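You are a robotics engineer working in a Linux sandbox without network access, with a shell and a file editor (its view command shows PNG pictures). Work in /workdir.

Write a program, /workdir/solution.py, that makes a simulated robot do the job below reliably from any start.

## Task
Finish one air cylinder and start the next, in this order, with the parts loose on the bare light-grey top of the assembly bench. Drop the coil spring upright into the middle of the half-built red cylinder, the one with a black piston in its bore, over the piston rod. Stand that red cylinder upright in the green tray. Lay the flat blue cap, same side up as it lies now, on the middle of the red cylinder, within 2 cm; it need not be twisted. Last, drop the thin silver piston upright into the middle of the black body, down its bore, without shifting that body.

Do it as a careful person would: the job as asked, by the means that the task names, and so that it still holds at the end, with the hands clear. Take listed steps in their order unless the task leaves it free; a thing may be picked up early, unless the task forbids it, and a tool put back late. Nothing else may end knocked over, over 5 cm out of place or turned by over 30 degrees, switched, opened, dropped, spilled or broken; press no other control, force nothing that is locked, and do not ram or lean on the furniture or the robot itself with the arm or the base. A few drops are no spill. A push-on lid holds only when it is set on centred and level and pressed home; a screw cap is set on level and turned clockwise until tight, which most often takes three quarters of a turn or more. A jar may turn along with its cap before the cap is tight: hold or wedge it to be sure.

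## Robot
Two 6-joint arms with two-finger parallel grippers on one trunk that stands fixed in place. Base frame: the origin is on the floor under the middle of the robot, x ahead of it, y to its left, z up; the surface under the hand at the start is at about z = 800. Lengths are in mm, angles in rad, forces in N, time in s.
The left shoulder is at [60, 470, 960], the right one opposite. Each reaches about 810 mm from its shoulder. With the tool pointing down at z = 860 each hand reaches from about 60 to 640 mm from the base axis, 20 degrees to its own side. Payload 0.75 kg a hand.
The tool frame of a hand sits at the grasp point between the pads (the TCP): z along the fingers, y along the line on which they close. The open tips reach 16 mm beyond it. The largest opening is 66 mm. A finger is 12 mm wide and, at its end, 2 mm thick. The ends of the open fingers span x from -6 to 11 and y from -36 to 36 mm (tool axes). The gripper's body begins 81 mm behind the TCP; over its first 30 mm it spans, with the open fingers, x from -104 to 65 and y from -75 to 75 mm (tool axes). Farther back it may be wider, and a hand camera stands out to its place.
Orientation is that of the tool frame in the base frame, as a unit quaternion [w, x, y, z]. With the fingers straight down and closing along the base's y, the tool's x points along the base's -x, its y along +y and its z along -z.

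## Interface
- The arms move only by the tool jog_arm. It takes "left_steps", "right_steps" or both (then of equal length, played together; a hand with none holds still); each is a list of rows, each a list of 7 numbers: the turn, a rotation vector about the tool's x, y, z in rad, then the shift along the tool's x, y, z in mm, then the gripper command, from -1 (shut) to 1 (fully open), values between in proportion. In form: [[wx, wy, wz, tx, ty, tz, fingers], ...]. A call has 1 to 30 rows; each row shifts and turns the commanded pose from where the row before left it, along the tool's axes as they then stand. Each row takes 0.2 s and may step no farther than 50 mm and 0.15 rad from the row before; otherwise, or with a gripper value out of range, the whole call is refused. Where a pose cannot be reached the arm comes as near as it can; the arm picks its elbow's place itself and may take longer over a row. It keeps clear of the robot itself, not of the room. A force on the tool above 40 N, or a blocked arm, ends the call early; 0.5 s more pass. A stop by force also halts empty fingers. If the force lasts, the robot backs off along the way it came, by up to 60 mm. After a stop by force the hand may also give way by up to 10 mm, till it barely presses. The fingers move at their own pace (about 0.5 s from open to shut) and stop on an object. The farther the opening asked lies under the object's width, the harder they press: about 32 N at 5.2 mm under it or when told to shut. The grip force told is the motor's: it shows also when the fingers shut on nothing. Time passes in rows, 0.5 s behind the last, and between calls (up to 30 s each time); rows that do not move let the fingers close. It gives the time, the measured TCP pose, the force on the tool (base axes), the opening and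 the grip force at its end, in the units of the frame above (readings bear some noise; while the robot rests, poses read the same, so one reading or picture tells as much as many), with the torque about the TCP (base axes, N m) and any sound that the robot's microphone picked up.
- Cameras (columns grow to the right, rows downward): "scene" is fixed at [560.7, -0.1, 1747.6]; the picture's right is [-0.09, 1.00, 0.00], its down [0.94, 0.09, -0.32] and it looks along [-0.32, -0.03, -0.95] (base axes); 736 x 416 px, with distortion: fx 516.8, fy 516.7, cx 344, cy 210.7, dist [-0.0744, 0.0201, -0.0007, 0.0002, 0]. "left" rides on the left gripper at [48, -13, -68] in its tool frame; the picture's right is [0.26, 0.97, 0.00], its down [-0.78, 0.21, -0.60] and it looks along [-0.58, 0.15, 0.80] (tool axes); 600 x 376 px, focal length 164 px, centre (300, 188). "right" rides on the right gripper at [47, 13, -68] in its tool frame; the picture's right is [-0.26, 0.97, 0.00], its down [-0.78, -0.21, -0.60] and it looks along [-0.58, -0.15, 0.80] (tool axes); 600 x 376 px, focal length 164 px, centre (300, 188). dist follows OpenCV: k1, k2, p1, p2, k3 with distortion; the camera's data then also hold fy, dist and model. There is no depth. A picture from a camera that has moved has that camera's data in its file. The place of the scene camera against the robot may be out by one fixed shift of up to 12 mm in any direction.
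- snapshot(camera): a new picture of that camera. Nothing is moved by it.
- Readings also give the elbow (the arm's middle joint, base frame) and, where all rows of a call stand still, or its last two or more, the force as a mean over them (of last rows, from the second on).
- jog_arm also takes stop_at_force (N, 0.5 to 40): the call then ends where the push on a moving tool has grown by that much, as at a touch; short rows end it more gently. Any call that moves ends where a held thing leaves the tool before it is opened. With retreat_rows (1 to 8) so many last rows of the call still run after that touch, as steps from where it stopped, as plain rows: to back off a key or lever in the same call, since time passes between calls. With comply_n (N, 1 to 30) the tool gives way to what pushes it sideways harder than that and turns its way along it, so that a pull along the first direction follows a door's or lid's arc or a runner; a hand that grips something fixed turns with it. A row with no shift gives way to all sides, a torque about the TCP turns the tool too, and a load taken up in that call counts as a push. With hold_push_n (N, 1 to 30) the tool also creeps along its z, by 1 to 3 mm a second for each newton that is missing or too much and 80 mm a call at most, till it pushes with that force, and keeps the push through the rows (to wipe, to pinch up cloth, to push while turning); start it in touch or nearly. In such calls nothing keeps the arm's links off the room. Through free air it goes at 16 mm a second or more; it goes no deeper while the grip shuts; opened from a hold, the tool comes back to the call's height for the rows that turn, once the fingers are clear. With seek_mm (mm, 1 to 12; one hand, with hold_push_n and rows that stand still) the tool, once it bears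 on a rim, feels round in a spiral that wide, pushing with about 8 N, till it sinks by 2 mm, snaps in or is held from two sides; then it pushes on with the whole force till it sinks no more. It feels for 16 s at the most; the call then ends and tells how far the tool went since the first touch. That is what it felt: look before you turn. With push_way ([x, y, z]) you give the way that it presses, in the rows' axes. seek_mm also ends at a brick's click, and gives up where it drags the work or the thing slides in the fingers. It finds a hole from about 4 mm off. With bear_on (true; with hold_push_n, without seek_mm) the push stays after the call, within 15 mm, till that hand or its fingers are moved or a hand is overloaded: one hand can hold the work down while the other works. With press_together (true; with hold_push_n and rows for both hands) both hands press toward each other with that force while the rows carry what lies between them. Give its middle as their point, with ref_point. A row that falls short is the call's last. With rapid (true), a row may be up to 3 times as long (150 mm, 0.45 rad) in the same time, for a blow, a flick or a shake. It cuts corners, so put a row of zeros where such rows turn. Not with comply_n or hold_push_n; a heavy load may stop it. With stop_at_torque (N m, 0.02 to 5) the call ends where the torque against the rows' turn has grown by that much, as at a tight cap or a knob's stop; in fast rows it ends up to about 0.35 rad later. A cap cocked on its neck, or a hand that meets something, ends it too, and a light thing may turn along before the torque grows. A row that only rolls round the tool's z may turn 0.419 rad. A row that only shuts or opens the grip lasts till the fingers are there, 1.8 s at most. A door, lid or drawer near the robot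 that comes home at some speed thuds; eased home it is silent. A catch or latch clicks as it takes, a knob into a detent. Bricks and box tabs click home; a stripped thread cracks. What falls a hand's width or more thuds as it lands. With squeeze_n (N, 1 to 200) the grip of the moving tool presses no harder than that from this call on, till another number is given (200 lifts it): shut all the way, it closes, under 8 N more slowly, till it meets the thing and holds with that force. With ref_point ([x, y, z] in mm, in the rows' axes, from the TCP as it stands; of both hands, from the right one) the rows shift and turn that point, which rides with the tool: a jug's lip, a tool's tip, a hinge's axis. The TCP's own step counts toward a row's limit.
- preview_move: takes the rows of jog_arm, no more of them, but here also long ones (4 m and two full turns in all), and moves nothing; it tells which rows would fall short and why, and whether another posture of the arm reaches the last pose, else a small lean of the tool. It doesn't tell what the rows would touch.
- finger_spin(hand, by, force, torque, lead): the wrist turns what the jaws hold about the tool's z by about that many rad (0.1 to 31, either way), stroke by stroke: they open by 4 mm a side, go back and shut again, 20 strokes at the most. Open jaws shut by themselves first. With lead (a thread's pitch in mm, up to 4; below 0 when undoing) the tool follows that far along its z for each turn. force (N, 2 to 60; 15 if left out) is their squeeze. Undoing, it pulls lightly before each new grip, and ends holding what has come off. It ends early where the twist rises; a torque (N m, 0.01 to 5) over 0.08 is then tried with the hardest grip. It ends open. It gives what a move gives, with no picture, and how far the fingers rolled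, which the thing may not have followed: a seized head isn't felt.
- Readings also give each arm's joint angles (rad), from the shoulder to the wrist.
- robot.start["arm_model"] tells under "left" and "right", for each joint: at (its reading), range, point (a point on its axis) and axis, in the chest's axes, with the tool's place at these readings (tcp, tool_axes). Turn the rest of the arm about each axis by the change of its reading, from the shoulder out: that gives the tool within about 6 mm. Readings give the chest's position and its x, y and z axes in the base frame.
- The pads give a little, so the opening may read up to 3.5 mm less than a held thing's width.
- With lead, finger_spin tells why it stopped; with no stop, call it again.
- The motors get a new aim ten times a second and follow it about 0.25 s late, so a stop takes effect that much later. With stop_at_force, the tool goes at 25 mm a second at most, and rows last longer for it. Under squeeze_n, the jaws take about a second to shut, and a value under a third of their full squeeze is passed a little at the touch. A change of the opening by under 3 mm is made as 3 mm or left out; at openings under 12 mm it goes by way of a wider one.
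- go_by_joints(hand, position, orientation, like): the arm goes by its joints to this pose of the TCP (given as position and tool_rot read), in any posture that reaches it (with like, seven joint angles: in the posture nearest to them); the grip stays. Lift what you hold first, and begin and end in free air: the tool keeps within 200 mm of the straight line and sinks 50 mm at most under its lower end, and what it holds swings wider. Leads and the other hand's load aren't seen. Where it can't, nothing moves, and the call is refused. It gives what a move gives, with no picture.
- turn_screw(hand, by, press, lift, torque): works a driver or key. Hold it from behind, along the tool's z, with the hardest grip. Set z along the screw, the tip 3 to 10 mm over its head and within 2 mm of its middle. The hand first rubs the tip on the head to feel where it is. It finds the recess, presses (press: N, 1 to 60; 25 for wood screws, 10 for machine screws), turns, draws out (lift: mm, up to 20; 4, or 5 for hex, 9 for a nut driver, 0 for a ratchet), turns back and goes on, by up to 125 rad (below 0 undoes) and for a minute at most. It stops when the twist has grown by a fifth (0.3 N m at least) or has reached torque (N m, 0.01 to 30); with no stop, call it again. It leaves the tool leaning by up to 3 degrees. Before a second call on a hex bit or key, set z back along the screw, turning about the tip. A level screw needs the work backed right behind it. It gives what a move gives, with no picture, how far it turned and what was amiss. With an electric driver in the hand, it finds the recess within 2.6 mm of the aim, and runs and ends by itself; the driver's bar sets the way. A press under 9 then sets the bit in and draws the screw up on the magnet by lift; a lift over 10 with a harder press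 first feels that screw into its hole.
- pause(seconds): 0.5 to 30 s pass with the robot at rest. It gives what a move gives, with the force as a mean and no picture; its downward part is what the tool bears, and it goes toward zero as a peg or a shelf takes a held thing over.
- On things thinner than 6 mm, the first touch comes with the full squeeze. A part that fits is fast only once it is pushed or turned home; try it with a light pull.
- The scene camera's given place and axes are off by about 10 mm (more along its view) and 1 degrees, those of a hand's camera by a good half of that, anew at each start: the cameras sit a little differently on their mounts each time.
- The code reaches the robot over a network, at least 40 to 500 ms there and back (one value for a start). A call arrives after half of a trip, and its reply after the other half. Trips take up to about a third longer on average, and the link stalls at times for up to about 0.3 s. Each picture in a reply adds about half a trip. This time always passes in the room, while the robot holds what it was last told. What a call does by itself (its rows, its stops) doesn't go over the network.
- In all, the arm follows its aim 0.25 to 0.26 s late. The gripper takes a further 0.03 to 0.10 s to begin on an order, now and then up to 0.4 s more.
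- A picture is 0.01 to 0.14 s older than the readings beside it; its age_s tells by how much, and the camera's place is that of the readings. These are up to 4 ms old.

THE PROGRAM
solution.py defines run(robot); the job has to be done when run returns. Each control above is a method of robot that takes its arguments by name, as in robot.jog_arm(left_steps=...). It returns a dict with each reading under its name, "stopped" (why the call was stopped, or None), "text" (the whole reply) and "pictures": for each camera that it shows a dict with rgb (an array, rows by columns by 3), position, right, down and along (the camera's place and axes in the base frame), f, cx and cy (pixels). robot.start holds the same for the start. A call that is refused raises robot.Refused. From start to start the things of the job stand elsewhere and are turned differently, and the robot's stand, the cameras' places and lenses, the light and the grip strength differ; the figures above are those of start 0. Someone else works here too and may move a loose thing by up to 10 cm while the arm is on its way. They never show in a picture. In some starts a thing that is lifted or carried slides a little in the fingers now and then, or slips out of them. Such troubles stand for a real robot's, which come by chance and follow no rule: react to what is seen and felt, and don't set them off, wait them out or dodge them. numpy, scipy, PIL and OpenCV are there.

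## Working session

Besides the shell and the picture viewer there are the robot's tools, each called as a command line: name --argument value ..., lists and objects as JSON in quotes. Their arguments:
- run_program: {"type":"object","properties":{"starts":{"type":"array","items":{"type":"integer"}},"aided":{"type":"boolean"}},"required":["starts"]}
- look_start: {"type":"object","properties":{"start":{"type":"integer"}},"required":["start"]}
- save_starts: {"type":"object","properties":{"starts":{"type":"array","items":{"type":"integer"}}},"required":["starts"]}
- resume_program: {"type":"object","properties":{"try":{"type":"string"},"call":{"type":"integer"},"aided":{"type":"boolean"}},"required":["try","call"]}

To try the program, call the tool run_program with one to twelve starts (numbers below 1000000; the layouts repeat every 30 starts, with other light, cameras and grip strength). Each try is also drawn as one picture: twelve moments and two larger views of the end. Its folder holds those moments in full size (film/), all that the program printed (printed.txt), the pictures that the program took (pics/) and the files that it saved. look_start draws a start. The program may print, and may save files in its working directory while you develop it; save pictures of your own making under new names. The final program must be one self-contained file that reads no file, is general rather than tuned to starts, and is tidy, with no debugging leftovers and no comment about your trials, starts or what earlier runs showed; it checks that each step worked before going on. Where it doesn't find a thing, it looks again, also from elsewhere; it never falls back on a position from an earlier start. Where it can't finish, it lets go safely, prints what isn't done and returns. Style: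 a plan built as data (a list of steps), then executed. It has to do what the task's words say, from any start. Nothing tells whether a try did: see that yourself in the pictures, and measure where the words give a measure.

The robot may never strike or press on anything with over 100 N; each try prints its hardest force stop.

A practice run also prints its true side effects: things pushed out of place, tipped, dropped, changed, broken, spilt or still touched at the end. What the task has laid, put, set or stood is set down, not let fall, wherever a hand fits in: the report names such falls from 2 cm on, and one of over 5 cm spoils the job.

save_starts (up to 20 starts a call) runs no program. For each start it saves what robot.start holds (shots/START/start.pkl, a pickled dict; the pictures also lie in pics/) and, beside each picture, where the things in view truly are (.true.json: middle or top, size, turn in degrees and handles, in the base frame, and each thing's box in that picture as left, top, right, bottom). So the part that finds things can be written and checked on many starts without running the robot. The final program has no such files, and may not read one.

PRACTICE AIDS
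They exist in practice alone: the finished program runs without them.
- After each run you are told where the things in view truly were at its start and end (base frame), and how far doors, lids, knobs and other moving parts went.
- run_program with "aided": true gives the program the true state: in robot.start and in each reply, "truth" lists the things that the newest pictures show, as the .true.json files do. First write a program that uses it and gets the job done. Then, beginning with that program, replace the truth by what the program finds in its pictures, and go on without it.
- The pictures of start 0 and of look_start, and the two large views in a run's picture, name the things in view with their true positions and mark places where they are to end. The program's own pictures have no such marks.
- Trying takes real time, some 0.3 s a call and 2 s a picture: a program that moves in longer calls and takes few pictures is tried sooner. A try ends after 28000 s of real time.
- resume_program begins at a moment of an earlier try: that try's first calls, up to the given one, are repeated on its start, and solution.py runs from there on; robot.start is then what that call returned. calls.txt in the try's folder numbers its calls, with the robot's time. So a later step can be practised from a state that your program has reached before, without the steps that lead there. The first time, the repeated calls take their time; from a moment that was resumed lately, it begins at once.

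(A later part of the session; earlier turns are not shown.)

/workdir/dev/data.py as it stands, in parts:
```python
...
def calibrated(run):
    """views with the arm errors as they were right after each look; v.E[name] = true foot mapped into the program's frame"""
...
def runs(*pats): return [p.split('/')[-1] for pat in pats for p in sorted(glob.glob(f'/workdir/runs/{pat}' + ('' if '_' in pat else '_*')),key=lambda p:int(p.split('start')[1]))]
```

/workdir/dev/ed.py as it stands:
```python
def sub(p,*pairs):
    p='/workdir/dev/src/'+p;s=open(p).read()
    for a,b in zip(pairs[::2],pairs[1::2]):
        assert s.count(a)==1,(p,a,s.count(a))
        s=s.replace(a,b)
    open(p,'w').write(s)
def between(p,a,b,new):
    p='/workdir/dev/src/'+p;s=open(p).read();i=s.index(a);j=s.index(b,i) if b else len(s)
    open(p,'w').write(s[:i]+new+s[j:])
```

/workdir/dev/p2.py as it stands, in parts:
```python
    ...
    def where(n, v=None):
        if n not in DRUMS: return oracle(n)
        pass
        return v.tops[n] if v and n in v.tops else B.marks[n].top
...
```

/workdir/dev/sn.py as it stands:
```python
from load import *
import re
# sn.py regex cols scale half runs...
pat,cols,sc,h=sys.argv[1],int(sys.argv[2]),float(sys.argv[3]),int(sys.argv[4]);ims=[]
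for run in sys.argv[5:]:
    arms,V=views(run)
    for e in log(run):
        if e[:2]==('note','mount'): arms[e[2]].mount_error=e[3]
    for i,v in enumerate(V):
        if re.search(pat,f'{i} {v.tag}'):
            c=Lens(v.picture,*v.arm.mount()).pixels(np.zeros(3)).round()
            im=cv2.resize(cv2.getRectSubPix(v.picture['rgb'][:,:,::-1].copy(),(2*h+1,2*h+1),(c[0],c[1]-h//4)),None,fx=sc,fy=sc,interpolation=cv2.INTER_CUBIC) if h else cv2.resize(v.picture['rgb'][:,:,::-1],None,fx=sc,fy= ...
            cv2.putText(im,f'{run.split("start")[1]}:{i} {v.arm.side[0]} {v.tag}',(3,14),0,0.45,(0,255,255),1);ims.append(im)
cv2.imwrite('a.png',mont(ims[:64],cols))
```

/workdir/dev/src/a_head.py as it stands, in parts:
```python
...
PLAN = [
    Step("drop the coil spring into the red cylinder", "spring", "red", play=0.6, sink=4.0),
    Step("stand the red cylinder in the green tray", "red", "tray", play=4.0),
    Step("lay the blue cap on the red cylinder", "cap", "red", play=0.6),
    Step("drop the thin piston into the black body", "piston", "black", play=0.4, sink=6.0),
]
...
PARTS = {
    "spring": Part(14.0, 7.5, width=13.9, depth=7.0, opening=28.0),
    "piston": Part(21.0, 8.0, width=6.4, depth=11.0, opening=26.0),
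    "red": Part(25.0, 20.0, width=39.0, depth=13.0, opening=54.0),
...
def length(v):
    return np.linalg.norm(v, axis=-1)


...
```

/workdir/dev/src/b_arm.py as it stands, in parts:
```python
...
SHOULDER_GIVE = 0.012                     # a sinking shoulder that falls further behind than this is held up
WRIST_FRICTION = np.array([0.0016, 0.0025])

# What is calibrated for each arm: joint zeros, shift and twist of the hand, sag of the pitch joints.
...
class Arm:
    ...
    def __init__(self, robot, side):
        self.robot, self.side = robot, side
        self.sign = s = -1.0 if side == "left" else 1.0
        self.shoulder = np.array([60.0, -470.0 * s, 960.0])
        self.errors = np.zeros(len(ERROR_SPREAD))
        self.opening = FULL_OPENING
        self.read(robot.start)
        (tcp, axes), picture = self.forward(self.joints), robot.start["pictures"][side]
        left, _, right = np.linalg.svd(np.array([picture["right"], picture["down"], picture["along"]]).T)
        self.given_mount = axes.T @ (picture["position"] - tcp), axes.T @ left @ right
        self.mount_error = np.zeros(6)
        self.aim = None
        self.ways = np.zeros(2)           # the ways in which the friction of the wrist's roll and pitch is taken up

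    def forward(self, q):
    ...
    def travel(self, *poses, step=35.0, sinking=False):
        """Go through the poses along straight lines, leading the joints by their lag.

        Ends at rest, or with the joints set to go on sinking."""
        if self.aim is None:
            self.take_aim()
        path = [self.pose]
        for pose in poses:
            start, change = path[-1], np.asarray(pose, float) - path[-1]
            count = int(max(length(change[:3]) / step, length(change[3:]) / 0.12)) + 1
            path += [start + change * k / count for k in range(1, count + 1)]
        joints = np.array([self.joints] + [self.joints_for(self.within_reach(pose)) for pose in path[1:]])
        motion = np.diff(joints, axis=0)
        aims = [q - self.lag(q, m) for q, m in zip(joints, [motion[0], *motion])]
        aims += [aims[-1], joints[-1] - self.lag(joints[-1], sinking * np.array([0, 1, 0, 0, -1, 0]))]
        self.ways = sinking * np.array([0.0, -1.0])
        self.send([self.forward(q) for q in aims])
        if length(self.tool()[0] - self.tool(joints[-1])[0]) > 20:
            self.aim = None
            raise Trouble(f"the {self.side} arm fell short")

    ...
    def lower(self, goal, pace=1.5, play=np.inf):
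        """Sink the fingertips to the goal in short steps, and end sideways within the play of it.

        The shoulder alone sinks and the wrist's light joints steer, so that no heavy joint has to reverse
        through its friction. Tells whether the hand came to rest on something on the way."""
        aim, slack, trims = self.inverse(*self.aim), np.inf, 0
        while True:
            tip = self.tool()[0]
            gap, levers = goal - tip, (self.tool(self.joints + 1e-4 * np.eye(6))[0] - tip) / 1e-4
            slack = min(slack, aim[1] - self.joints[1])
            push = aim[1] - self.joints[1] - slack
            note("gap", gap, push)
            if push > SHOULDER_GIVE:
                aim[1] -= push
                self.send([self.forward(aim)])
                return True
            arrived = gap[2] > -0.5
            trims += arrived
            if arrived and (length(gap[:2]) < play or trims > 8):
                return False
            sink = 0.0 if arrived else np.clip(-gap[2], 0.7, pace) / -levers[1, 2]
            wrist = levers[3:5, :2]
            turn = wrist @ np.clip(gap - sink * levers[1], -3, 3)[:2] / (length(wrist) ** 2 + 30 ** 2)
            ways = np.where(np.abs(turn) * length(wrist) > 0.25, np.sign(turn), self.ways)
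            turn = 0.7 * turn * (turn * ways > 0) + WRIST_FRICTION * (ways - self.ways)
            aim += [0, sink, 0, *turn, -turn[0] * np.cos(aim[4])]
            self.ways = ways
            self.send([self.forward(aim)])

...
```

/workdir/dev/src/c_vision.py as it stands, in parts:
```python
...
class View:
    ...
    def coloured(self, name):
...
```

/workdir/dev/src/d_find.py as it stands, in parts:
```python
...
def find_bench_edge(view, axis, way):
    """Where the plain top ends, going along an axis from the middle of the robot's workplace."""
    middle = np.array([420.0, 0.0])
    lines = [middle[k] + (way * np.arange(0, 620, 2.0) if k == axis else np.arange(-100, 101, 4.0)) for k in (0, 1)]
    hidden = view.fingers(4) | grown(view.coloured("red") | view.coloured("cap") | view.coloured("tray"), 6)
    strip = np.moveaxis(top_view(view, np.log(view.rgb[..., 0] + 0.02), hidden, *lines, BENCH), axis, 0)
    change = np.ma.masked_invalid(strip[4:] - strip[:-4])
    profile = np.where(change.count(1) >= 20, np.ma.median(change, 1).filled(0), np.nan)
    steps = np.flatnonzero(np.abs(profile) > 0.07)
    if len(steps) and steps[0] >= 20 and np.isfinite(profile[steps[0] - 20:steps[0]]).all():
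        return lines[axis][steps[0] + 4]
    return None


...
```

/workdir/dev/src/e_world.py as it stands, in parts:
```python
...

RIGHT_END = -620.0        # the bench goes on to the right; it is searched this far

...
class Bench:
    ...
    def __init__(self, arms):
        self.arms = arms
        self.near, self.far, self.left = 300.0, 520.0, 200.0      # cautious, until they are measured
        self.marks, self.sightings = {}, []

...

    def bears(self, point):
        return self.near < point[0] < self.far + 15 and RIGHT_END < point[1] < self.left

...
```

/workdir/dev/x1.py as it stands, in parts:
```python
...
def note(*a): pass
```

```bash
cd /workdir/dev; cat src/f_plan.py src/g_job.py; cat hook.py
```

```text
# ---------------------------------------------------------------- choosing how the hand stands

LEANS, TURNS = np.arange(0.15, 0.81, 0.05), np.arange(0.2, 3.4, 0.1)
STANDOFF = 35.0, 45.0     # how far up and back the hand first looks at a thing
WORST_STRAIN = 14.0


def hand_points(opening):
    """Outermost points of the fingers and the gripper's body, seen from the fingertips."""
    half = opening / 2
    points = [(x, half + y, z) for y, z, xs in ((2, 0, (-5, 5)), (6, -10, (-8, 7)), (10, -20, (-12, 9)), (19, -40, (-18, 14))) for x in xs]
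    points += [(-106, 25, -97), (-70, 25, -97), (-30, 75, -97), (30, 75, -97), (65, 30, -84), (80, 30, -115)]
    return np.array([np.multiply(point, [1, side, 1]) for point in points for side in (-1, 1)])


def room(bench, arm, pose, opening, ignored=()):
    """The least distance between the hand at a pose and what stands on and around the bench."""
    points = pose[:3] + hand_points(opening) @ arm.axes_at(pose).T
    x, y, z = points.T
    obstacles = [(x - 198, 850), (length((points - arm.shoulder)[:, :2]) - 85, 1200),      # the robot's platform and shoulder
                 (bench.far - x, 832), (bench.far + 60 - x, 960), (bench.left + 70 - y, 1000),
                 (60 - length(points - pose[:3]), BENCH)]
    for name, mark in bench.marks.items():
        if name == "tray":
            obstacles.append((np.abs(beyond_tray(points - mark.top, mark.heading) + 2) - 3, BENCH + TRAY_HEIGHT - 3))
        elif name not in ignored:
            obstacles.append((length((points - mark.top)[:, :2]) - PARTS[name].radius, mark.top[2]))
    return min(np.maximum(beside, z - top).min() for beside, top in obstacles)


def strain(bench, arm, pose, opening, ignored=()):
    """How ill a pose suits the arm, its camera and the room around the hand."""
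    reach = length(arm.wrist_at(pose + [0, 0, 20, 0, 0]))
    if reach > REACH:
        return np.inf
    q = arm.joints_for(pose)
    if q[1] > 1.2 or q[2] > 3.0 or q[4] > 2.1 or abs(q[5]) > 2.95:
        return np.inf
    gap = min(room(bench, arm, place, opening, ignored) for place in (pose, arm.backed_off(pose, *STANDOFF)))
    return 8 * (pose[4] - 0.33) ** 2 + 0.4 * abs(pose[3] - 0.35) + (max(reach - 550, 0) / 20) ** 2 + (max(8 - gap, 0) / 4) ** 2


def best_turn(bench, arm, tips, lean, opening, ignored):
    """The least strain with the fingertips at a place, and the turn that has it."""
    return min((strain(bench, arm, np.r_[tips, turn, lean], opening, ignored), turn) for turn in TURNS)


def free_spot(bench):
    """A clear place on the bench that both arms reach well."""
    spots = bench.grid(45, 15)
    cost = np.max([length(spots - arm.shoulder) for arm in bench.arms], 0)
    for name, mark in bench.marks.items():
        gap = beyond_tray(spots - mark.top, mark.heading) if name == "tray" else length((spots - mark.top)[:, :2]) - PARTS[name].radius
        cost += 10 * np.maximum(60 - gap, 0)
    return spots[cost.argmin()]


# Where a part is set down: so far from the top of the thing that it goes on; on the bare bench, at that place.
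Seat = namedtuple("Seat", "strain on offset turn")


def best_seat(bench, arm, step, lean, direct=True):
    """The best place for the step's part: on its target, or else on the bench for another go."""
    part, places = PARTS[step.part], [(6.0, None, free_spot(bench))]
    if direct:
        along = turn_z(bench.marks[step.target].heading)[:, 0]
        places += [(abs(shift) / 50, step.target, shift * along) for shift in ((0, -25, 25, -50, 50) if step.target == "tray" else (0,))]
    seats = []
    for extra, on, offset in places:
        tips = (bench.marks[on].top if on else 0) + offset + (part.height - part.depth) * UP
        cost, turn = best_turn(bench, arm, tips, lean, part.width + 10, (step.part, on))
        seats.append(Seat(cost + extra, on, offset, turn))
    return min(seats, key=lambda seat: seat.strain)


def best_grip(bench, step):
    """The arm, turn and lean with which to take the step's part; the lean is kept till it is set down."""
    part, ways = PARTS[step.part], []
    tips = bench.marks[step.part].top - part.depth * UP
    stack = [name for name, mark in bench.marks.items() if length((mark.top - tips)[:2]) < 25]
    for arm in bench.arms:
        for lean in LEANS:
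            cost, turn = best_turn(bench, arm, tips, lean, part.opening, stack)
            if cost < WORST_STRAIN:
                ways.append((cost + best_seat(bench, arm, step, lean).strain, arm, turn, lean))
    note("grip", min([way[0] for way in ways], default=0))
    return min(ways, key=lambda way: way[0])[1:] if ways else None


# ---------------------------------------------------------------- doing the job

HIGH = 1040.0             # fingertips at this height pass over all that stands around the bench
LOOKOUT = 925.0           # their height for a wide view
CLEAR = BENCH + 41.0      # what hangs lowest passes over the parts at this height
ATTEMPTS = 16

Load = namedtuple("Load", "name foot lean")      # a held part, its foot in the tool's frame, and the lean that keeps it upright


class Job:
    def __init__(self, robot):
        self.arms = [Arm(robot, side) for side in ("left", "right")]
        self.bench = Bench(self.arms)
        self.arm = None           # the arm that is over the bench
        self.load = None
        self.dice = np.random.default_rng(0)

    def park(self, arm):
        arm.rise(HIGH + 20)
        arm.travel((260, -420 * arm.sign, HIGH + 20, 0.6, 0.2))

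    def safe_height(self):
        return CLEAR + (PARTS[self.load.name].height - PARTS[self.load.name].depth if self.load else 5.0)

    def go(self, arm, pose, opening=None):
        """Move an arm to a pose, over all that is on the bench; the other arm makes room first."""
        if arm is not self.arm:
            if self.arm:
                self.park(self.arm)
            self.arm = arm
            arm.travel(np.r_[pose[:2], HIGH, pose[3:]])
        arm.rise(self.safe_height())
        arm.opening = opening or arm.opening
        arm.travel(np.r_[pose[:2], max(pose[2], self.safe_height()), pose[3:]], step=25.0 if self.load else 35.0)
        self.check_load()

    def look_from(self, arm, pose, wanted=None):
        self.go(arm, np.array(pose, float))
        return self.bench.look(arm, wanted)

    def survey(self):
        """Measure the bench, calibrate both arms and their cameras, and find the things."""
        bench, (left, right) = self.bench, self.arms
        for arm in self.arms:
            self.park(arm)
        note("survey")
        views = [self.look_from(left, pose) for pose in ((300, 130, HIGH, 0.9, 0.3), (420, 130, HIGH, 0.6, 0.45))]
        bench.measure_outline(views)
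        front, back, ys = bench.near + 50, bench.far - 160, np.linspace(bench.left - 120, -340, 4)
        for arm, (outer, inner) in ((left, ys[:2]), (right, ys[:1:-1])):
            for pose in ((front, outer, LOOKOUT, 0.9, 0.4), (back, outer, LOOKOUT, 0.6, 0.65),
                         (back, inner, LOOKOUT, 0.5, 0.6), (front, inner, LOOKOUT, 1.7, 0.45)):
                views.append(self.look_from(arm, pose))
            if not calibrate_mount([view for view in views if view.arm is arm]):
                raise Trouble(f"the {arm.side} camera does not show its fingers")
        for _ in range(2):
            bench.marks, bench.sightings = {}, []
            bench.measure_outline(views)
            for name in DRUMS:
                bench.locate(name, views)
        for name in ("tray", *SMALL):
            bench.locate(name, views)
        return True

    def lookouts(self):
        """Poses from which the bench can be searched; a held part stays low and upright."""
        height, lean = (self.safe_height(), self.load.lean) if self.load else (LOOKOUT - 25, 0.45)
        return [(arm, pose) for arm in ([self.arm] if self.load else self.arms) for spot in self.bench.grid(20, 60)
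                for turn in np.array([0.2, 1.0, 1.8]) + self.dice.uniform(0, 0.6)
                if strain(self.bench, arm, pose := np.r_[spot[:2], height, turn, lean], arm.opening) < 3]

    def find(self, name, view=None):
        """Find a thing anew: in the given picture, or else by looking over the bench, from its last place outward."""
        bench, views = self.bench, [view] if view else []
        last = bench.marks.pop(name, None)
        if views and bench.locate(name, views):
            return
        note("search")
        cells, lookouts, shown = bench.grid(10, 20), self.lookouts(), []
        chance = 1 / (1 + (length(cells - last.top) / 110) ** 4) if last else np.ones(len(cells))
        for arm, pose in lookouts:
            place, axes = arm.camera(arm.joints_for(pose))
            right, down, along = ((cells - place) @ axes).T
            inside = (np.abs(right) < 1.4 * along) & (-0.95 * along < down) & (down < -0.3 * along) & (length(cells - place) < 300)
            shown.append(inside * (1.0 if arm is self.arm else 0.5))
        for _ in range(12 * bool(lookouts)):
            best = np.argmax(shown @ chance)
            views.append(self.look_from(*lookouts[best]))
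            if bench.locate(name, views[-3:]):
                return
            chance, shown[best] = np.where(shown[best], 0.15, 1.0) * chance, np.zeros(len(cells))
        if last:
            bench.marks[name] = last
        raise Trouble(f"the {name} part is nowhere to be seen")

    def see(self, name):
        """A new picture that shows the thing at its mark."""
        view = self.bench.look(self.arm, name)
        if name not in view.tops:
            self.find(name, view)
            raise Trouble(f"the {name} part was not at its place")
        return view

    def pick(self, step):
        name, part = step.part, PARTS[step.part]
        if not (grip := best_grip(self.bench, step)):
            self.find(name)
            raise Trouble(f"no hand gets at the {name} part")
        arm, turn, lean = grip
        note("pick", name, arm.side, turn, lean)
        note(name + "0")
        self.go(arm, arm.backed_off(np.r_[self.bench.marks[name].top, turn, lean], *STANDOFF), part.opening)
        top = self.see(name).tops[name]
        self.go(arm, np.r_[top + 25 * UP, turn, lean])
        arm.come_down(np.r_[top + 15 * UP, turn, lean])
        note(name + "2")
        arm.lower(self.see(name).tops[name] + 6 * UP, pace=2.5, play=1.0)
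        note(name + "3")
        top = self.see(name).tops[name]
        arm.lower(top - part.depth * UP, play=1.0)
        if arm.tool()[0][2] > top[2] - part.depth / 2:
            raise Trouble(f"the fingers did not get down round the {name} part")
        self.bench.marks[name] = Mark(name, top)
        arm.set_opening(0)
        if abs(arm.width - part.width) > 2.5:
            arm.set_opening(max(part.opening, arm.width + 9))
            raise Trouble(f"the fingers missed the {name} part")
        del self.bench.marks[name]
        tip, axes = arm.tool()
        self.load = Load(name, (top - part.height * UP - tip) @ axes * [1, 0, 1], lean)
        note("load", (name, self.load.foot, UP @ axes, lean))
        note(name + "4"); self.bench.look(arm)
        arm.rise(self.safe_height())

    def check_load(self):
        """Notice a part that has left the fingers; it is then looked for under them."""
        if self.load and self.arm.width < PARTS[self.load.name].width / 2:
            name, self.load = self.load.name, None
            self.bench.expect(name, self.arm.tool()[0])
            raise Trouble(f"the {name} part slipped out of the fingers")

    def measure_load(self, view):
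        """Follow a round part that slides in the fingers."""
        (tip, axes), name = self.arm.tool(), self.load.name
        if name in DRUMS:
            height = PARTS[name].height * UP
            top, visible = fit_drum(view, name, tip + axes @ self.load.foot + height, view.fingers(), 10.0)
            note("slide", name, top - height - tip - axes @ self.load.foot, visible)
            if visible > 0.5:
                self.load = self.load._replace(foot=(top - height - tip) @ axes)

    def set_down(self, step, seat):
        """Carry the load to its seat, line it up, lower it and let go."""
        arm, bench, name = self.arm, self.bench, step.part
        play, sink = (step.play, step.sink) if seat.on else (4.0, None)

        def pose(height):
            stance = np.r_[base + seat.offset + height * UP, seat.turn, self.load.lean]
            return stance - np.r_[arm.axes_at(stance) @ self.load.foot, 0, 0]

        def tips(height):
            return base + seat.offset + height * UP - arm.tool()[1] @ self.load.foot

        def miss():
            return length((tips(0) - arm.tool()[0])[:2])

        base = bench.marks[seat.on].top if seat.on else np.zeros(3)
        note("seat", tuple(seat))
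        self.go(arm, arm.backed_off(pose(-20), *STANDOFF))
        note(name + "6")
        if seat.on:
            view = self.see(seat.on)
            base = view.tops[seat.on]
            self.measure_load(view)
        self.go(arm, pose(24))
        arm.come_down(pose(17))
        arm.lower(tips(11), pace=2.5, play=2 * play)
        for trim in range(6):
            note(name + ("8" if trim else "7"))
            base = self.see(seat.on).tops[seat.on] if sink else base      # a round load hides its seat
            note("gate", tips(3) - arm.tool()[0])
            if trim and miss() < play + 0.2 or arm.lower(tips(3), play=play):
                break
        if miss() > play + 2:
            raise Trouble(f"the {name} part does not line up")
        rests = arm.lower(tips(-(sink or 10.0)), pace=1.0)
        note("end", tips(0) - arm.tool()[0], rests)
        note(name + "9"); self.bench.look(arm)
        self.check_load()
        if not sink and not rests:
            raise Trouble(f"nothing bears the {name} part")
        arm.set_opening(arm.width + 9)
        above, self.load = pose(30), None
        bench.expect(name, base + seat.offset)
        if seat.on in DRUMS:
            bench.marks[seat.on] = Mark(seat.on, base)
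        arm.travel(above, step=12.0)
        note(name + "A")

    def look_down_on(self, name):
        """Bring an open hand over a thing and take a picture that shows it."""
        tips = self.bench.marks[name].top + 35 * UP
        if self.arm and length(self.arm.tool()[0] - tips) < 25:
            self.arm.set_opening(FULL_OPENING)
        else:
            ways = [(*best_turn(self.bench, arm, tips, lean, FULL_OPENING, ()), lean, arm) for arm in self.arms for lean in LEANS[::2]]
            _, turn, lean, arm = min(ways, key=lambda way: way[0] + (way[3] is not self.arm))
            self.go(arm, np.r_[tips, turn, lean], FULL_OPENING)
        return self.see(name)

    def has_arrived(self, step):
        """Look whether the step's part sits where it should."""
        marks = self.bench.marks
        if step.part in SMALL:
            view = self.look_down_on(step.target)
            if shows_in_bore(view, step.part, view.tops[step.target]):
                del marks[step.part]
                return True
            self.find(step.part, view)
            return False
        offset = self.look_down_on(step.part).tops[step.part] - marks[step.target].top
        return beyond_tray(offset, marks["tray"].heading) < -20 if step.target == "tray" else length(offset[:2]) < 10

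    def advance(self, step):
        """Do the next thing that a step needs. Tells whether the step is done."""
        self.check_load()
        for name in (step.target,) if self.load else (step.target, step.part):
            if name not in self.bench.marks:
                self.find(name)
        if self.load:
            self.set_down(step, best_seat(self.bench, self.arm, step, self.load.lean))
        elif self.bench.is_over(step.part, step.target) and self.has_arrived(step):
            return True
        else:
            self.pick(step)
        return False

    def let_go(self, step):
        """Put a part that is still held down on the bench, and take the hand away."""
        for _ in range(3):
            with suppress(Trouble):
                self.check_load()
                if self.load:
                    self.set_down(step, best_seat(self.bench, self.arm, step, self.load.lean, direct=False))
                if self.arm:
                    self.park(self.arm)
                return


def persist(words, action):
    """Repeat an action till it tells that it is done. Tells whether it did."""
    for _ in range(ATTEMPTS):
        try:
            if action():
                return True
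        except Trouble as trouble:
            print(f"While trying to {words}: {trouble}.")
    return False


def run(robot):
    job, steps = Job(robot), list(PLAN)
    if persist("survey the bench", job.survey):
        while steps and persist(steps[0].words, lambda: job.advance(steps[0])):
            steps.pop(0)
    job.let_go(steps[0] if steps else None)
    for step in steps:
        print(f"Not done: {step.words}.")


import pickle as _pickle, traceback as _tb, time as _time
_LOG = []
def note(*a):
    _LOG.append(('note',) + a)
class _Rec:
    def __init__(s, r):
        s._r = r; s.start = r.start; s.Refused = r.Refused; s.truth = {}; s._t(r.start)
        _LOG.append(('start', {}, r.start))
    def _t(s, o):
        s.truth.update({t['name']: t for t in o.get('truth', []) if 'centre' in t})
    def __getattr__(s, n):
        def f(**k):
            o = getattr(s._r, n)(**k); s._t(o)
            _LOG.append((n, k, o if n == 'snapshot' else {a: b for a, b in o.items() if a != 'truth'}))
            return o
        return f
_run = run
def run(robot):
    np.set_printoptions(precision=2, suppress=True, linewidth=170)
    try:
        _run(_Rec(robot))
    except Exception:
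        print(_tb.format_exc())
    print('calls', len([e for e in _LOG if e[0] != 'note']), 'pics', len([e for e in _LOG if e[0] == 'snapshot']), 'cpu %.0f' % _time.process_time())
    _pickle.dump(_LOG, open('log.pkl', 'wb'))
```

```bash
cd /workdir/dev; cat x1.py; ls; ls ../ ; ls ../tries 2>/dev/null | tail -30; cat t7.py; cat an.py
```

```text
def lower2(self, goal, pace, V, out):
    aim = self.inverse(*self.aim); j, ga, ba, da, go, back = V; swing = 0.0
    while True:
        tip = self.tool()[0]; R = turn_z(self.bearing(goal))
        gap, levers = (goal - tip) @ R, (self.tool(self.joints + 1e-4 * np.eye(6))[0] - tip) / 1e-4 @ R
        out.append(gap)
        if gap[2] > -0.5: return
        d = np.zeros(6)
        d[1] = np.clip(-gap[2], 0.7, pace) / -levers[1, 2]
        d[4] = max(go * gap[0] - d[1] * levers[1, 0], -back) / levers[4, 0]
        across = ga * gap[1] * (abs(gap[1]) > 0.15)
        if abs(gap[1]) > da:
            across += ba * (np.sign(across) - swing); swing = np.sign(across)
        d[3] = -(d[4] * levers[4, 1] + d[1] * levers[1, 1]) / levers[3, 1]
        d[j] += across / levers[j, 1]
        d[5] = -d[3] * np.cos(aim[4])
        aim += d
        self.send([self.forward(aim)])
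def run(robot):
    job = Job(robot)
    for a in job.arms: job.park(a)
    VS = [(0, 0.7, 0.65, 0.35, 0.6, 0.0), (0, 0.6, 0.3, 0.4, 0.6, 1.0), (3, 0.35, 0, 1, 0.35, 1.0), (3, 0.6, 0, 1, 0.35, 0.0)]
    res = [[] for _ in VS]
    for a, p in ((job.arms[0], (450, 100, 870, 0.3, 0.35)), (job.arms[1], (420, -300, 870, 0.3, 0.35))):
        p = np.array(p, float); job.go(a, p)
        for k in range(3):
            for V, r in zip(VS, res):
                q = p + [7 * k, -9 * k, 0, 0, 0]
                job.go(a, a.backed_off(q, 30, 45)); job.go(a, q + [0, 0, 30, 0, 0]); a.come_down(q + [0, 0, 22, 0, 0])
                o = []; lower2(a, q[:3], 1.2, V, o); r += o[6:]
    for V, r in zip(VS, res):
        r = np.array(r); print(V, len(r), r.mean(0)[:2].round(2), r.std(0)[:2].round(2), np.percentile(length(r[:, :2]), [50, 90, 98]).round(2))
def note(*a): pass
D.pkl
U.pkl
U2.pkl
a.png
a1.png
an.py
arm.py
b.sh
base.py
c1.py
cal.py
calls.py
d1.py
d2.py
d3.py
d4.py
data.py
dims.py
e1.py
e2.py
ed.py
f1.py
f2.py
gaps.py
geo.py
gs.py
hook.py
inhand.py
j1.py
k1.py
k2.py
kin.py
load.py
m0.png
m1.png
m2.png
m3.png
m4.png
mont.py
mv.py
notes.py
old
p1.py
p2.py
p3.py
plot.py
q1.py
q2.py
reach.py
rings.py
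s1.py
s2.py
s3.py
s4.py
s5.py
s6.py
show.py
sn.py
snaps.py
src
t1.py
t2.py
t3.py
t4.py
t5.py
t6.py
t7.py
tab.py
u1.py
u2.py
u3.py
u4.py
v1.py
v2.py
w1.py
w2.py
w3.py
x1.py
z1.py
zoom.py
dev
pics
runs
shots
solution.py
start0
from data import *
import time
for run in sys.argv[1:] or RUNS:
    t=time.time();arms,V=views(run);V=[v for v in V if v.tag=='survey'];B=Bench(list(arms.values()));B.measure_outline(V[:2]);o=[B.near,B.far,B.left]
    for a in arms.values(): calibrate_mount([v for v in V if v.arm is a])
    for _ in range(2):
        B.marks,B.sightings={},[];B.measure_outline(V)
        for n in DRUMS: B.locate(n,V)
    for n in ('tray',*SMALL): B.locate(n,V)
    t1=time.time()
    print(run,np.array(o),np.array([B.near,B.far,B.left]),' '.join(f'{n}:{np.round((m.top-V[-1].T[n])[:2])}' for n,m in B.marks.items()),'%.0f'%((np.degrees(B.marks['tray'].heading)-V[-1].full['tray']['yaw']+90)%180-90) if 'tray' in B.marks else None)
    for st in PLAN:
        if st.target in B.marks:
            a,tu,le=best_grip(B,st);s=best_seat(B,a,st,le);print('  ',st.part,a.side[0],'%.1f %.2f'%(tu,le),'-> %.1f %s %.0f %.1f'%(s.strain,s.on,length(s.offset),s.turn),end=';')
    print(' t %.0f %.0f'%(t1-t,time.time()-t1))
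from data import *
# an.py parts runs : per look while holding: true part-minus-target (outward, across, z foot-top), tilt | estimate
TG=dict(spring='red',red='tray',cap='red',piston='black')
for run in runs(*sys.argv[2:]):
    V=calibrated(run);L=log(run);k=-1;ld=None;row=[]
    for e in L:
        if e[0]=='snapshot':
            k+=1;v=V[k]
            if ld and v.tag[:-1]==ld[0] and v.tag[-1] in '6789A' and ld[0] in sys.argv[1]:
                n=ld[0];t=TG[n];tip,ax=v.arm.tool(v.joints);R=turn_z(v.arm.bearing(tip))
                base=v.tops.get(t,base) if v.tag[-1]!='6' else v.tops.get(t,v.marks.get(t))
                tr=(v.E[n]-v.E[t]-HEIGHT[t]*UP)@R;es=(tip+ax@ld[1]-base)@R
                row.append('%s %.0f,%.0f,%.0f t%d'%(v.tag[-1],*tr,v.full[n]['tilt'])+('/%.1f,%.1f,%.1f'%tuple(es) if v.tag[-1]!='A' else ' moved %.0f'%length((v.T[t]-T0)[:2])))
                if v.tag[-1]=='6': T0=v.T[t]
                if v.tag[-1]=='A': print(run[9:],n,v.arm.side[0],'%.2f'%ld[3],' | '.join(row));row=[];ld=None
        elif e[:2]==('note','load'): ld=e[2]
```

```bash
cd /workdir/dev; cp -r src old/src_017; python - <<'E'
from ed import *
sub('b_arm.py',
'WRIST_FRICTION = np.array([0.0016, 0.0025])\n','',
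"        self.ways = np.zeros(2)           # the ways in which the friction of the wrist's roll and pitch is taken up\n",'',
"        self.ways = sinking * np.array([0.0, -1.0])\n",'',
"""            wrist = levers[3:5, :2]
            turn = wrist @ np.clip(gap - sink * levers[1], -3, 3)[:2] / (length(wrist) ** 2 + 30 ** 2)
            ways = np.where(np.abs(turn) * length(wrist) > 0.25, np.sign(turn), self.ways)
            turn = 0.7 * turn * (turn * ways > 0) + WRIST_FRICTION * (ways - self.ways)
            aim += [0, sink, 0, *turn, -turn[0] * np.cos(aim[4])]
            self.ways = ways
""",
"""            wrist, steer = levers[3:5, :2], (0.35 * np.clip(gap, -5, 5) - sink * levers[1])[:2]
            roll, pitch = np.linalg.solve(wrist @ wrist.T + 30 ** 2 * np.eye(2), wrist @ steer)
            aim += [0, sink, 0, roll, pitch, -roll * np.cos(aim[4])]
""")
sub('a_head.py','play=0.6, sink=4.0','play=0.6, sink=2.0','play=0.4, sink=6.0','play=0.4, sink=4.0','depth=7.0','depth=6.0','depth=11.0','depth=10.0')
E
cat data.py; ls ../runs
```

```text
from load import *
import copy
HEIGHT = dict(spring=14, piston=21, red=25, black=22, cap=8, tray=3)
def calibrated(run):
    """views with the arm errors as they were right after each look; v.E[name] = true foot mapped into the program's frame"""
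    arms,V=views(run);L=log(run);S=[e for e in L if e[:2]==('note','state')]
    first=next(i for i,s in enumerate(S) if s[3])
    tops=S[first][3];names=[n for n in tops if n in DRUMS];T0={}
    for v in V[:first]: T0.update(v.T)
    e=np.array([complex(*tops[n][:2]) for n in names]);t=np.array([complex(*T0[n][:2]) for n in names])
    r=np.sum((e-e.mean())*np.conj(t-t.mean()));r/=abs(r)
    for i,v in enumerate(V):
        s=S[max(min(i,len(S)-1),first)];v.arm=copy.copy(v.arm);v.arm.errors,v.arm.mount_error=s[2][v.arm.side];v.marks,v.tops=s[3],s[4]
        v.E={}
        for n in v.T:
            z=e.mean()+r*(complex(*v.T[n][:2])-t.mean());v.E[n]=np.array([z.real,z.imag,v.full[n]['foot_top_z'][0]])
    return V
RUNS=['013_start0','013_start2','013_start5','013_start10','013_start15','013_start18','010_start8']
def runs(*pats): return [p.split('/')[-1] for pat in pats for p in sorted(glob.glob(f'/workdir/runs/{pat}' + ('' if '_' in pat else '_*')),key=lambda p:int(p.split('start')[1]))]
003_start0
004_start0
005_start0
005_start15
005_start21
005_start8
006_start8
007_start8
008_start0
008_start15
008_start21
009_start8
010_start8
011_start8
012_start4
012_start8
013_start0
013_start10
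013_start15
013_start18
013_start2
013_start5
014_start40
014_start41
014_start42
014_start43
015_start44
015_start45
015_start46
015_start47
015_start48
015_start49
016_start50
016_start51
016_start52
016_start53
016_start54
016_start55
017_start56
017_start57
017_start58
017_start59
018_start56
018_start57
```

```bash
cd /workdir/dev; cat > o1.py <<'E'
from data import *
for run in runs(*sys.argv[1:]):
    V=[v for v in calibrated(run) if v.tag=='survey']
    print(run[4:],*[e+':'+','.join('-' if (p:=find_bench_edge(v,a,w)) is None else '%d'%p for v in V) for e,a,w in (("n", 0, -1), ("f", 0, 1), ("l", 1, 1))])
E
python o1.py 013 014 015 016 017 2>&1 | tail -30
```

```text
start0 n:240,-,238,-,238,238,-,-,-,- f:-,572,-,576,574,-,-,570,574,572 l:400,400,400,402,-,-,-,-,-,-
start2 n:240,238,240,-,238,240,-,-,-,- f:-,568,-,570,568,-,-,570,570,- l:352,-,354,352,-,-,-,-,346,-
start5 n:238,236,236,-,236,236,-,-,-,- f:-,566,-,566,568,-,-,560,562,- l:406,404,404,404,-,-,-,-,-,-
start10 n:246,246,248,-,246,246,-,-,244,- f:-,574,-,576,574,-,570,572,572,- l:410,-,408,-,-,-,414,-,404,410
start15 n:242,242,242,-,242,242,-,-,-,- f:572,574,-,574,574,-,564,566,564,- l:356,-,356,354,-,-,-,-,350,356
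start18 n:288,290,-,-,290,288,-,-,288,- f:-,620,620,618,618,-,612,612,612,614 l:404,406,404,404,178,-,-,-,392,-
start40 n:248,248,250,-,248,248,-,-,-,248 f:576,576,578,574,574,574,572,570,572,572 l:410,-,408,408,-,-,-,-,404,-
start41 n:244,246,-,-,246,246,-,-,-,- f:574,576,576,574,574,572,572,572,574,572 l:410,414,410,412,194,-,-,-,408,-
start42 n:236,236,326,-,234,234,-,-,-,236 f:-,568,-,566,564,564,560,562,564,564 l:404,402,402,-,-,-,-,-,-,-
start43 n:290,290,-,-,290,290,-,-,-,290 f:-,622,622,620,-,622,536,536,-,538 l:398,398,398,398,-,-,-,-,404,-
start44 n:234,234,-,-,234,234,-,-,-,234 f:-,564,-,562,562,564,554,558,556,556 l:354,556,354,-,-,142,-,-,356,-
start45 n:242,240,-,-,240,240,-,-,-,240 f:-,572,-,572,570,572,570,570,568,572 l:352,-,352,350,-,-,-,-,352,-
start46 n:290,292,-,-,290,290,-,-,-,290 f:-,622,620,620,620,618,604,-,614,610 l:348,348,350,-,-,-,-,-,342,-
start47 n:240,240,-,-,240,240,-,-,-,240 f:-,568,574,572,570,572,566,568,566,568 l:398,398,400,400,-,-,-,-,398,-
start48 n:288,288,194,-,288,288,190,-,286,288 f:-,618,620,616,618,616,610,-,614,612 l:404,406,404,-,-,-,-,-,400,-
start49 n:242,242,-,-,244,242,-,-,-,242 f:-,572,572,570,566,570,566,566,570,568 l:402,402,402,402,-,-,-,402,402,-
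start50 n:238,240,-,-,-,238,-,-,238,238 f:-,566,562,-,564,566,568,-,566,568 l:504,504,504,504,-,-,-,-,502,-
start51 n:286,288,-,-,286,286,-,-,288,288 f:-,618,620,-,618,620,620,-,620,620 l:454,454,454,-,-,-,-,-,444,-
start52 n:244,244,-,-,244,242,-,-,-,242 f:-,572,572,572,574,572,570,566,570,568 l:402,400,402,400,-,-,-,-,398,-
start53 n:240,242,-,-,242,242,-,-,242,240 f:-,570,568,570,568,568,564,566,566,566 l:410,412,408,-,-,-,-,-,406,-
start54 n:286,286,-,-,286,284,-,-,-,284 f:-,620,620,620,622,616,612,612,610,616 l:408,408,406,-,-,-,-,-,-,-
start55 n:248,248,-,-,248,248,-,-,242,244 f:-,580,584,582,580,582,574,574,574,576 l:348,-,348,348,-,-,-,-,348,-
start56 n:238,238,-,-,238,238,-,-,-,236 f:-,572,572,570,570,572,-,568,570,570 l:398,398,400,-,-,-,-,-,-,-
start57 n:232,232,-,-,232,232,-,-,-,234 f:-,562,-,562,560,562,560,560,562,556 l:352,552,352,-,144,-,-,-,-,-
start58 n:290,290,-,-,290,290,-,-,290,290 f:534,532,534,534,534,534,532,526,534,528 l:406,406,406,406,-,-,-,-,-,-
start59 n:-,238,-,-,238,238,-,-,238,238 f:-,568,566,568,562,566,562,564,564,562 l:404,406,406,-,-,-,-,-,402,62
```

```bash
cd /workdir/dev; python sn.py survey 3 1 0 017_start58
```

```text
(no output)
```

View /workdir/dev/a.png

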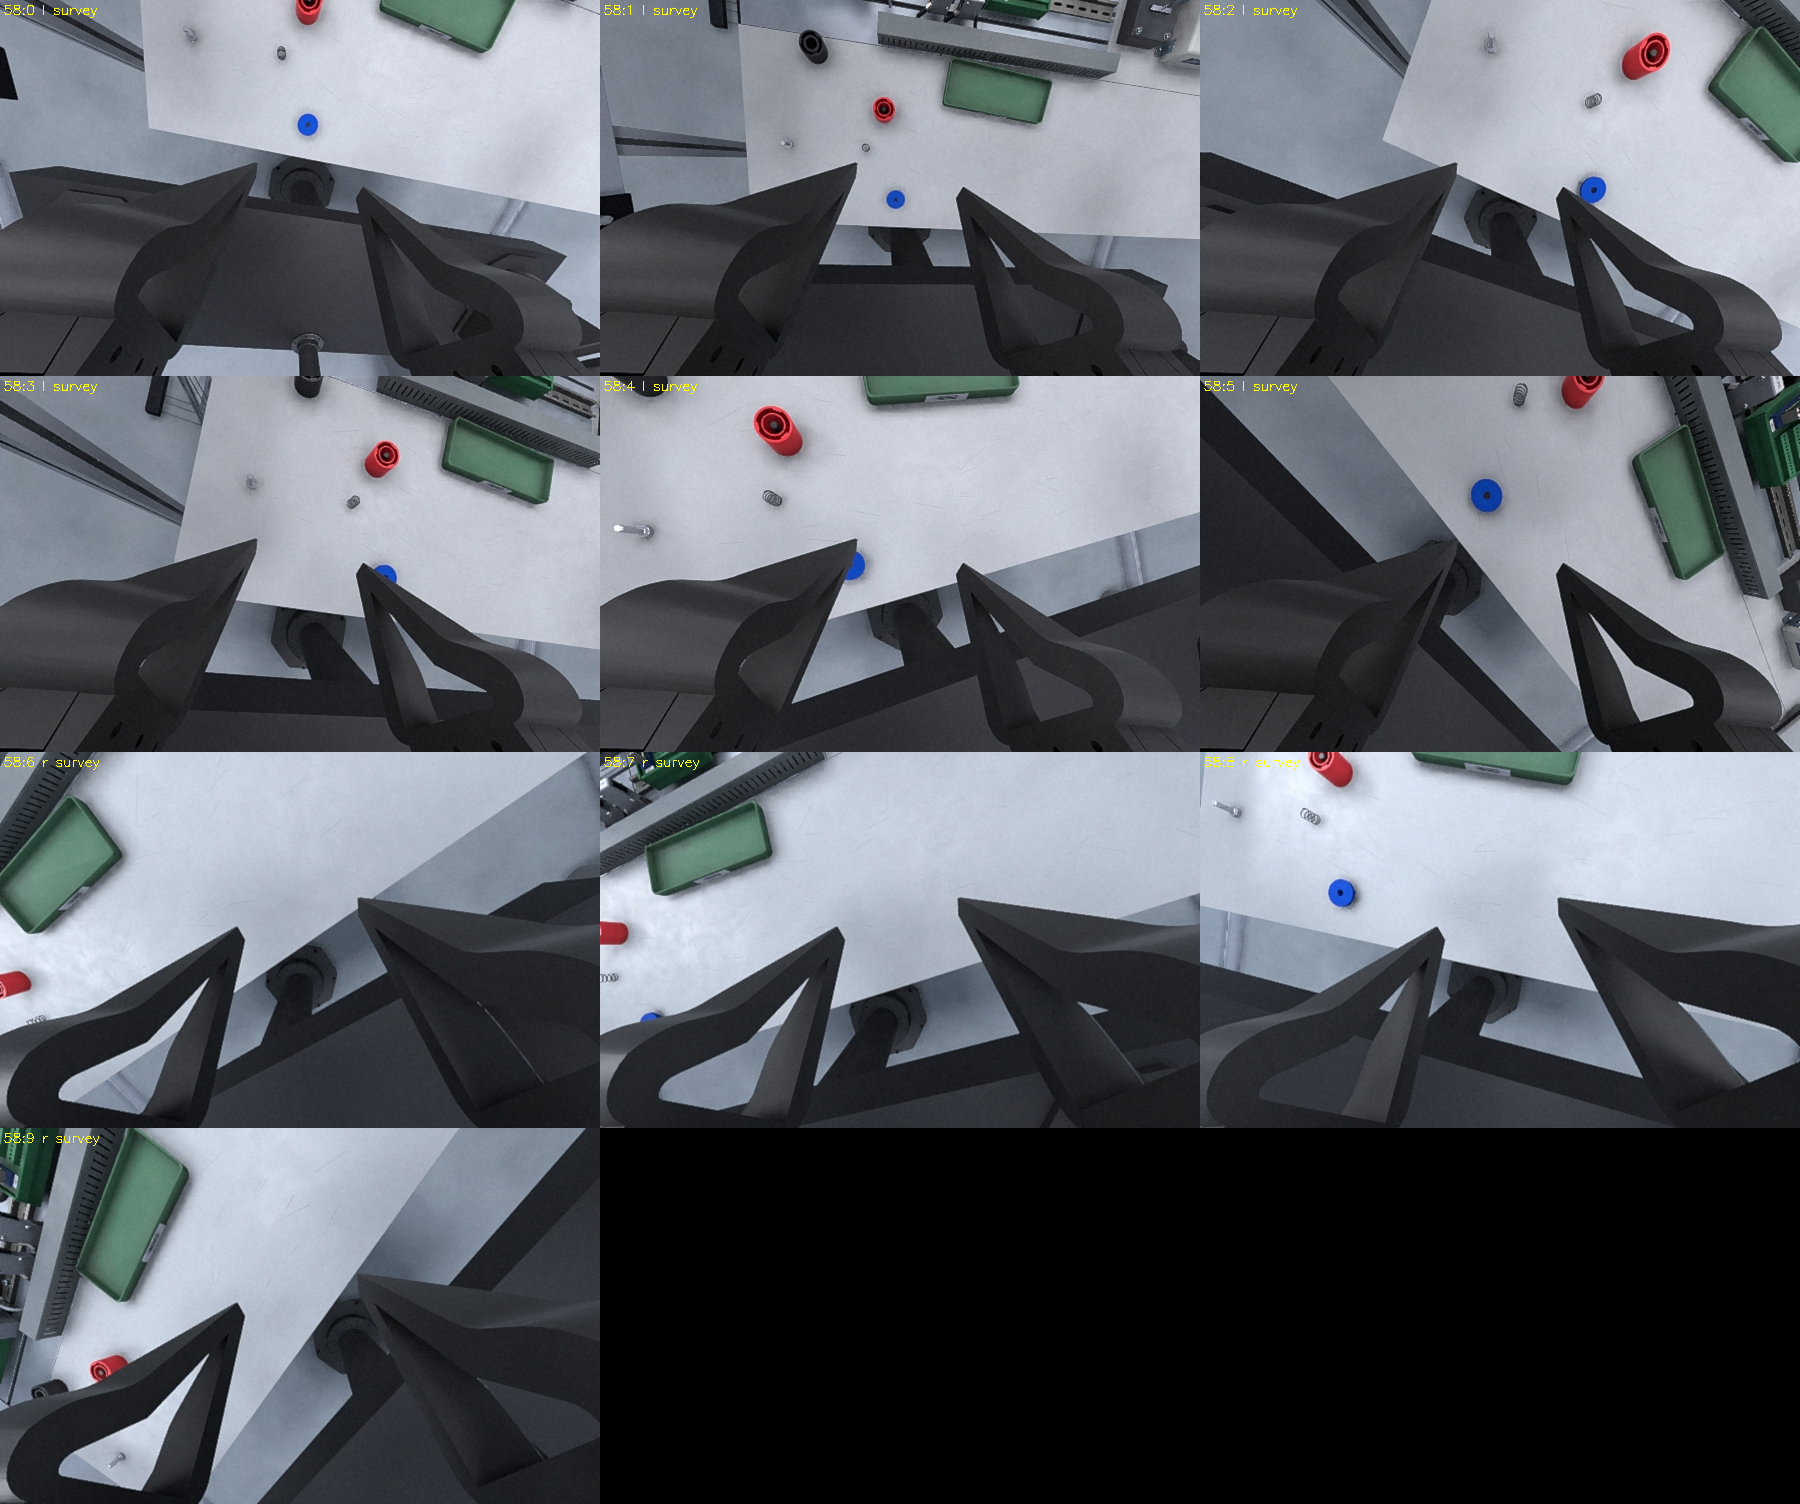

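```bash
cd /workdir/dev; python - <<'E'
from ed import *
sub('d_find.py','view.coloured("tray"), 6)\n    strip','view.coloured("tray"), 15)\n    strip')
between('e_world.py','        self.near, self.far, self.left = 300.0','    def bears','''        self.near, self.left = 290.0, 200.0       # cautious, until they are measured
        self.marks, self.sightings = {}, []

    @property
    def far(self):
        return self.near + BENCH_DEPTH

    def measure_outline(self, views):
        for edge, axis, way in (("near", 0, -1), ("left", 1, 1)):
            found = [place for view in views if (place := find_bench_edge(view, axis, way)) is not None]
            if found:
                setattr(self, edge, np.median(found))
        note("outline", self.near, self.far, self.left)

''')
sub('e_world.py','RIGHT_END = -620.0 ','BENCH_DEPTH = 328.0       # of the bare top, up to the fittings behind it\nRIGHT_END = -620.0 ')
E
python o1.py 010 013 014 015 016 017 2>&1 | tail -30
```

```text
start8 n:234,234,234,232,232,234,-,-,-,- f:-,582,-,582,582,-,-,582,578,- l:204,204,206,-,-,-,-,-,204,206
start0 n:240,-,238,-,238,238,-,-,-,- f:-,572,-,576,574,-,-,570,574,572 l:400,400,400,402,-,-,-,-,-,-
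start2 n:240,238,240,-,238,240,-,-,-,- f:-,568,-,570,568,-,-,-,570,- l:352,-,354,352,-,-,-,-,346,-
start5 n:238,236,236,-,236,236,-,-,-,- f:-,566,-,566,568,-,-,560,562,- l:406,404,404,404,-,-,-,-,-,-
start10 n:246,246,248,-,246,246,-,-,244,- f:-,574,-,576,574,-,570,572,572,- l:410,-,408,-,-,-,414,-,404,410
start15 n:242,242,242,-,242,242,-,-,-,- f:572,574,-,574,574,-,564,566,564,- l:356,-,356,354,-,-,-,-,350,356
start18 n:288,290,-,-,290,288,-,-,288,- f:-,620,620,618,618,-,612,612,612,614 l:404,406,404,404,178,-,-,-,392,-
start40 n:248,248,250,-,248,248,-,-,-,248 f:576,576,578,574,574,574,572,570,572,572 l:410,-,408,408,-,-,-,-,404,-
start41 n:244,246,-,-,246,246,-,-,-,- f:574,576,576,574,574,572,572,572,574,572 l:410,414,410,412,-,-,-,-,408,-
start42 n:236,236,328,-,320,234,-,-,-,236 f:-,568,-,566,564,564,560,562,564,564 l:404,402,402,-,-,-,-,-,-,-
start43 n:290,290,-,-,290,290,-,-,-,290 f:-,622,622,620,-,-,-,-,-,- l:398,398,398,398,-,-,-,-,404,-
start44 n:234,234,-,-,234,234,-,-,-,234 f:-,564,-,562,562,564,554,558,556,556 l:354,556,354,-,-,142,-,-,136,-
start45 n:242,240,-,-,240,240,-,-,-,240 f:-,572,-,572,570,572,570,570,568,572 l:352,-,352,350,-,-,-,-,352,-
start46 n:290,292,-,-,290,290,-,-,-,290 f:-,622,620,620,620,618,604,-,614,610 l:348,348,350,-,-,-,-,-,342,-
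start47 n:240,240,-,-,240,240,-,-,-,240 f:-,568,574,572,570,572,566,568,566,568 l:398,398,400,400,-,-,-,-,398,-
start48 n:288,288,194,-,288,288,190,-,286,288 f:-,618,620,-,618,616,610,-,614,612 l:404,406,404,-,-,-,-,-,400,-
start49 n:242,242,-,-,244,242,-,-,-,242 f:-,572,572,570,566,570,566,566,570,568 l:402,402,402,402,-,-,-,402,402,-
start50 n:238,240,-,-,-,238,-,-,238,238 f:-,566,562,-,564,566,568,-,566,568 l:504,504,504,504,-,-,-,-,502,-
start51 n:286,288,-,-,286,286,-,-,288,288 f:-,618,620,-,618,620,620,-,620,620 l:454,454,454,-,-,-,-,-,444,-
start52 n:244,244,-,-,244,242,-,-,-,242 f:-,572,572,572,574,572,570,566,570,568 l:402,400,402,400,-,-,-,-,398,-
start53 n:240,242,-,-,242,242,-,-,242,240 f:-,570,568,570,568,568,564,566,566,566 l:410,412,408,-,-,-,-,-,406,-
start54 n:286,286,-,-,286,284,-,-,-,284 f:-,620,620,620,622,616,612,612,610,616 l:408,408,406,-,-,-,-,-,-,-
start55 n:248,248,-,-,248,248,-,-,242,244 f:-,580,584,582,580,582,574,574,574,576 l:348,-,348,348,-,-,-,-,348,-
start56 n:238,238,-,-,238,238,-,-,-,236 f:-,572,572,570,570,572,-,568,570,570 l:398,398,400,-,-,-,-,-,-,-
start57 n:232,232,-,-,232,232,-,-,-,234 f:-,562,-,562,560,562,560,560,562,556 l:352,552,352,-,144,-,-,-,-,-
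start58 n:290,-,-,-,290,290,-,-,290,290 f:-,-,-,-,-,-,-,-,-,- l:406,406,406,406,-,-,-,-,-,-
start59 n:-,238,-,-,238,238,-,-,238,238 f:-,568,566,568,562,566,562,564,564,562 l:404,406,406,-,-,-,-,-,402,62
```

```bash
cd /workdir/dev; python - <<'E'
from ed import *
sub('d_find.py','view.coloured("tray"), 15)\n    strip','view.coloured("tray"), 10)\n    strip','change.count(1) >= 20','change.count(1) >= 30',
'np.arange(-100, 101, 4.0))','np.arange(-1, 1.01, 0.03) * (110, 170)[k])')
E
sed -i 's/("f", 0, 1), //' o1.py; python o1.py 010 013 014 015 016 017 2>&1 | tail -30
```

```text
start8 n:234,234,234,232,232,234,-,-,-,- l:204,204,206,-,-,-,-,-,204,206
start0 n:240,-,238,-,238,238,-,-,-,- l:400,400,400,402,-,-,-,-,-,-
start2 n:240,240,240,-,238,-,-,-,-,- l:352,-,354,-,-,-,-,-,346,-
start5 n:238,238,236,-,236,-,-,-,-,- l:406,-,404,404,-,-,-,-,-,-
start10 n:246,246,248,-,246,-,-,-,246,- l:410,-,408,-,-,-,-,-,404,410
start15 n:242,242,242,-,242,-,-,-,-,- l:356,-,356,354,-,-,-,-,350,356
start18 n:288,290,-,-,290,288,-,-,-,- l:-,406,404,404,-,-,-,-,392,-
start40 n:248,248,250,-,248,248,-,-,-,248 l:410,-,408,408,-,-,-,-,404,-
start41 n:244,246,-,-,246,246,-,-,246,- l:410,414,410,412,-,-,-,-,408,-
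start42 n:236,236,-,-,234,234,-,-,-,236 l:404,-,-,604,-,-,-,-,-,-
start43 n:290,290,-,-,290,290,-,-,-,288 l:398,398,398,398,-,-,-,-,402,-
start44 n:234,234,-,-,234,234,-,-,-,234 l:354,556,354,-,-,144,-,-,138,-
start45 n:242,242,-,-,242,240,-,-,-,240 l:352,554,352,352,-,-,-,-,352,-
start46 n:290,292,-,-,292,290,-,-,-,290 l:348,-,350,-,-,-,-,-,342,-
start47 n:240,240,-,-,240,240,-,-,-,240 l:398,398,400,400,-,-,-,-,398,-
start48 n:288,288,194,-,288,288,190,-,286,288 l:-,406,404,-,-,-,-,-,400,-
start49 n:242,242,-,-,242,242,-,-,-,242 l:402,-,402,402,-,-,-,-,402,-
start50 n:238,238,-,-,-,238,-,-,238,238 l:-,504,-,-,-,-,-,-,502,-
start51 n:286,286,-,-,286,286,-,-,288,288 l:454,-,454,-,-,-,-,-,444,-
start52 n:244,244,-,-,244,244,-,-,-,242 l:402,-,402,-,-,-,-,-,398,-
start53 n:240,242,-,-,242,244,-,-,242,240 l:408,412,408,-,-,-,-,-,406,-
start54 n:286,286,-,-,286,284,-,-,-,284 l:408,408,406,-,-,-,-,-,-,-
start55 n:248,248,-,-,248,246,-,-,242,244 l:348,-,348,348,-,-,-,-,348,-
start56 n:238,238,-,-,238,238,-,-,-,236 l:398,-,400,-,-,-,-,-,-,-
start57 n:232,232,-,-,232,232,-,-,-,234 l:352,552,352,-,154,-,-,-,-,-
start58 n:290,-,-,-,290,290,-,-,290,290 l:406,406,406,406,-,-,-,-,-,-
start59 n:238,238,-,-,236,238,-,-,-,238 l:404,-,406,-,-,-,-,-,402,-
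```

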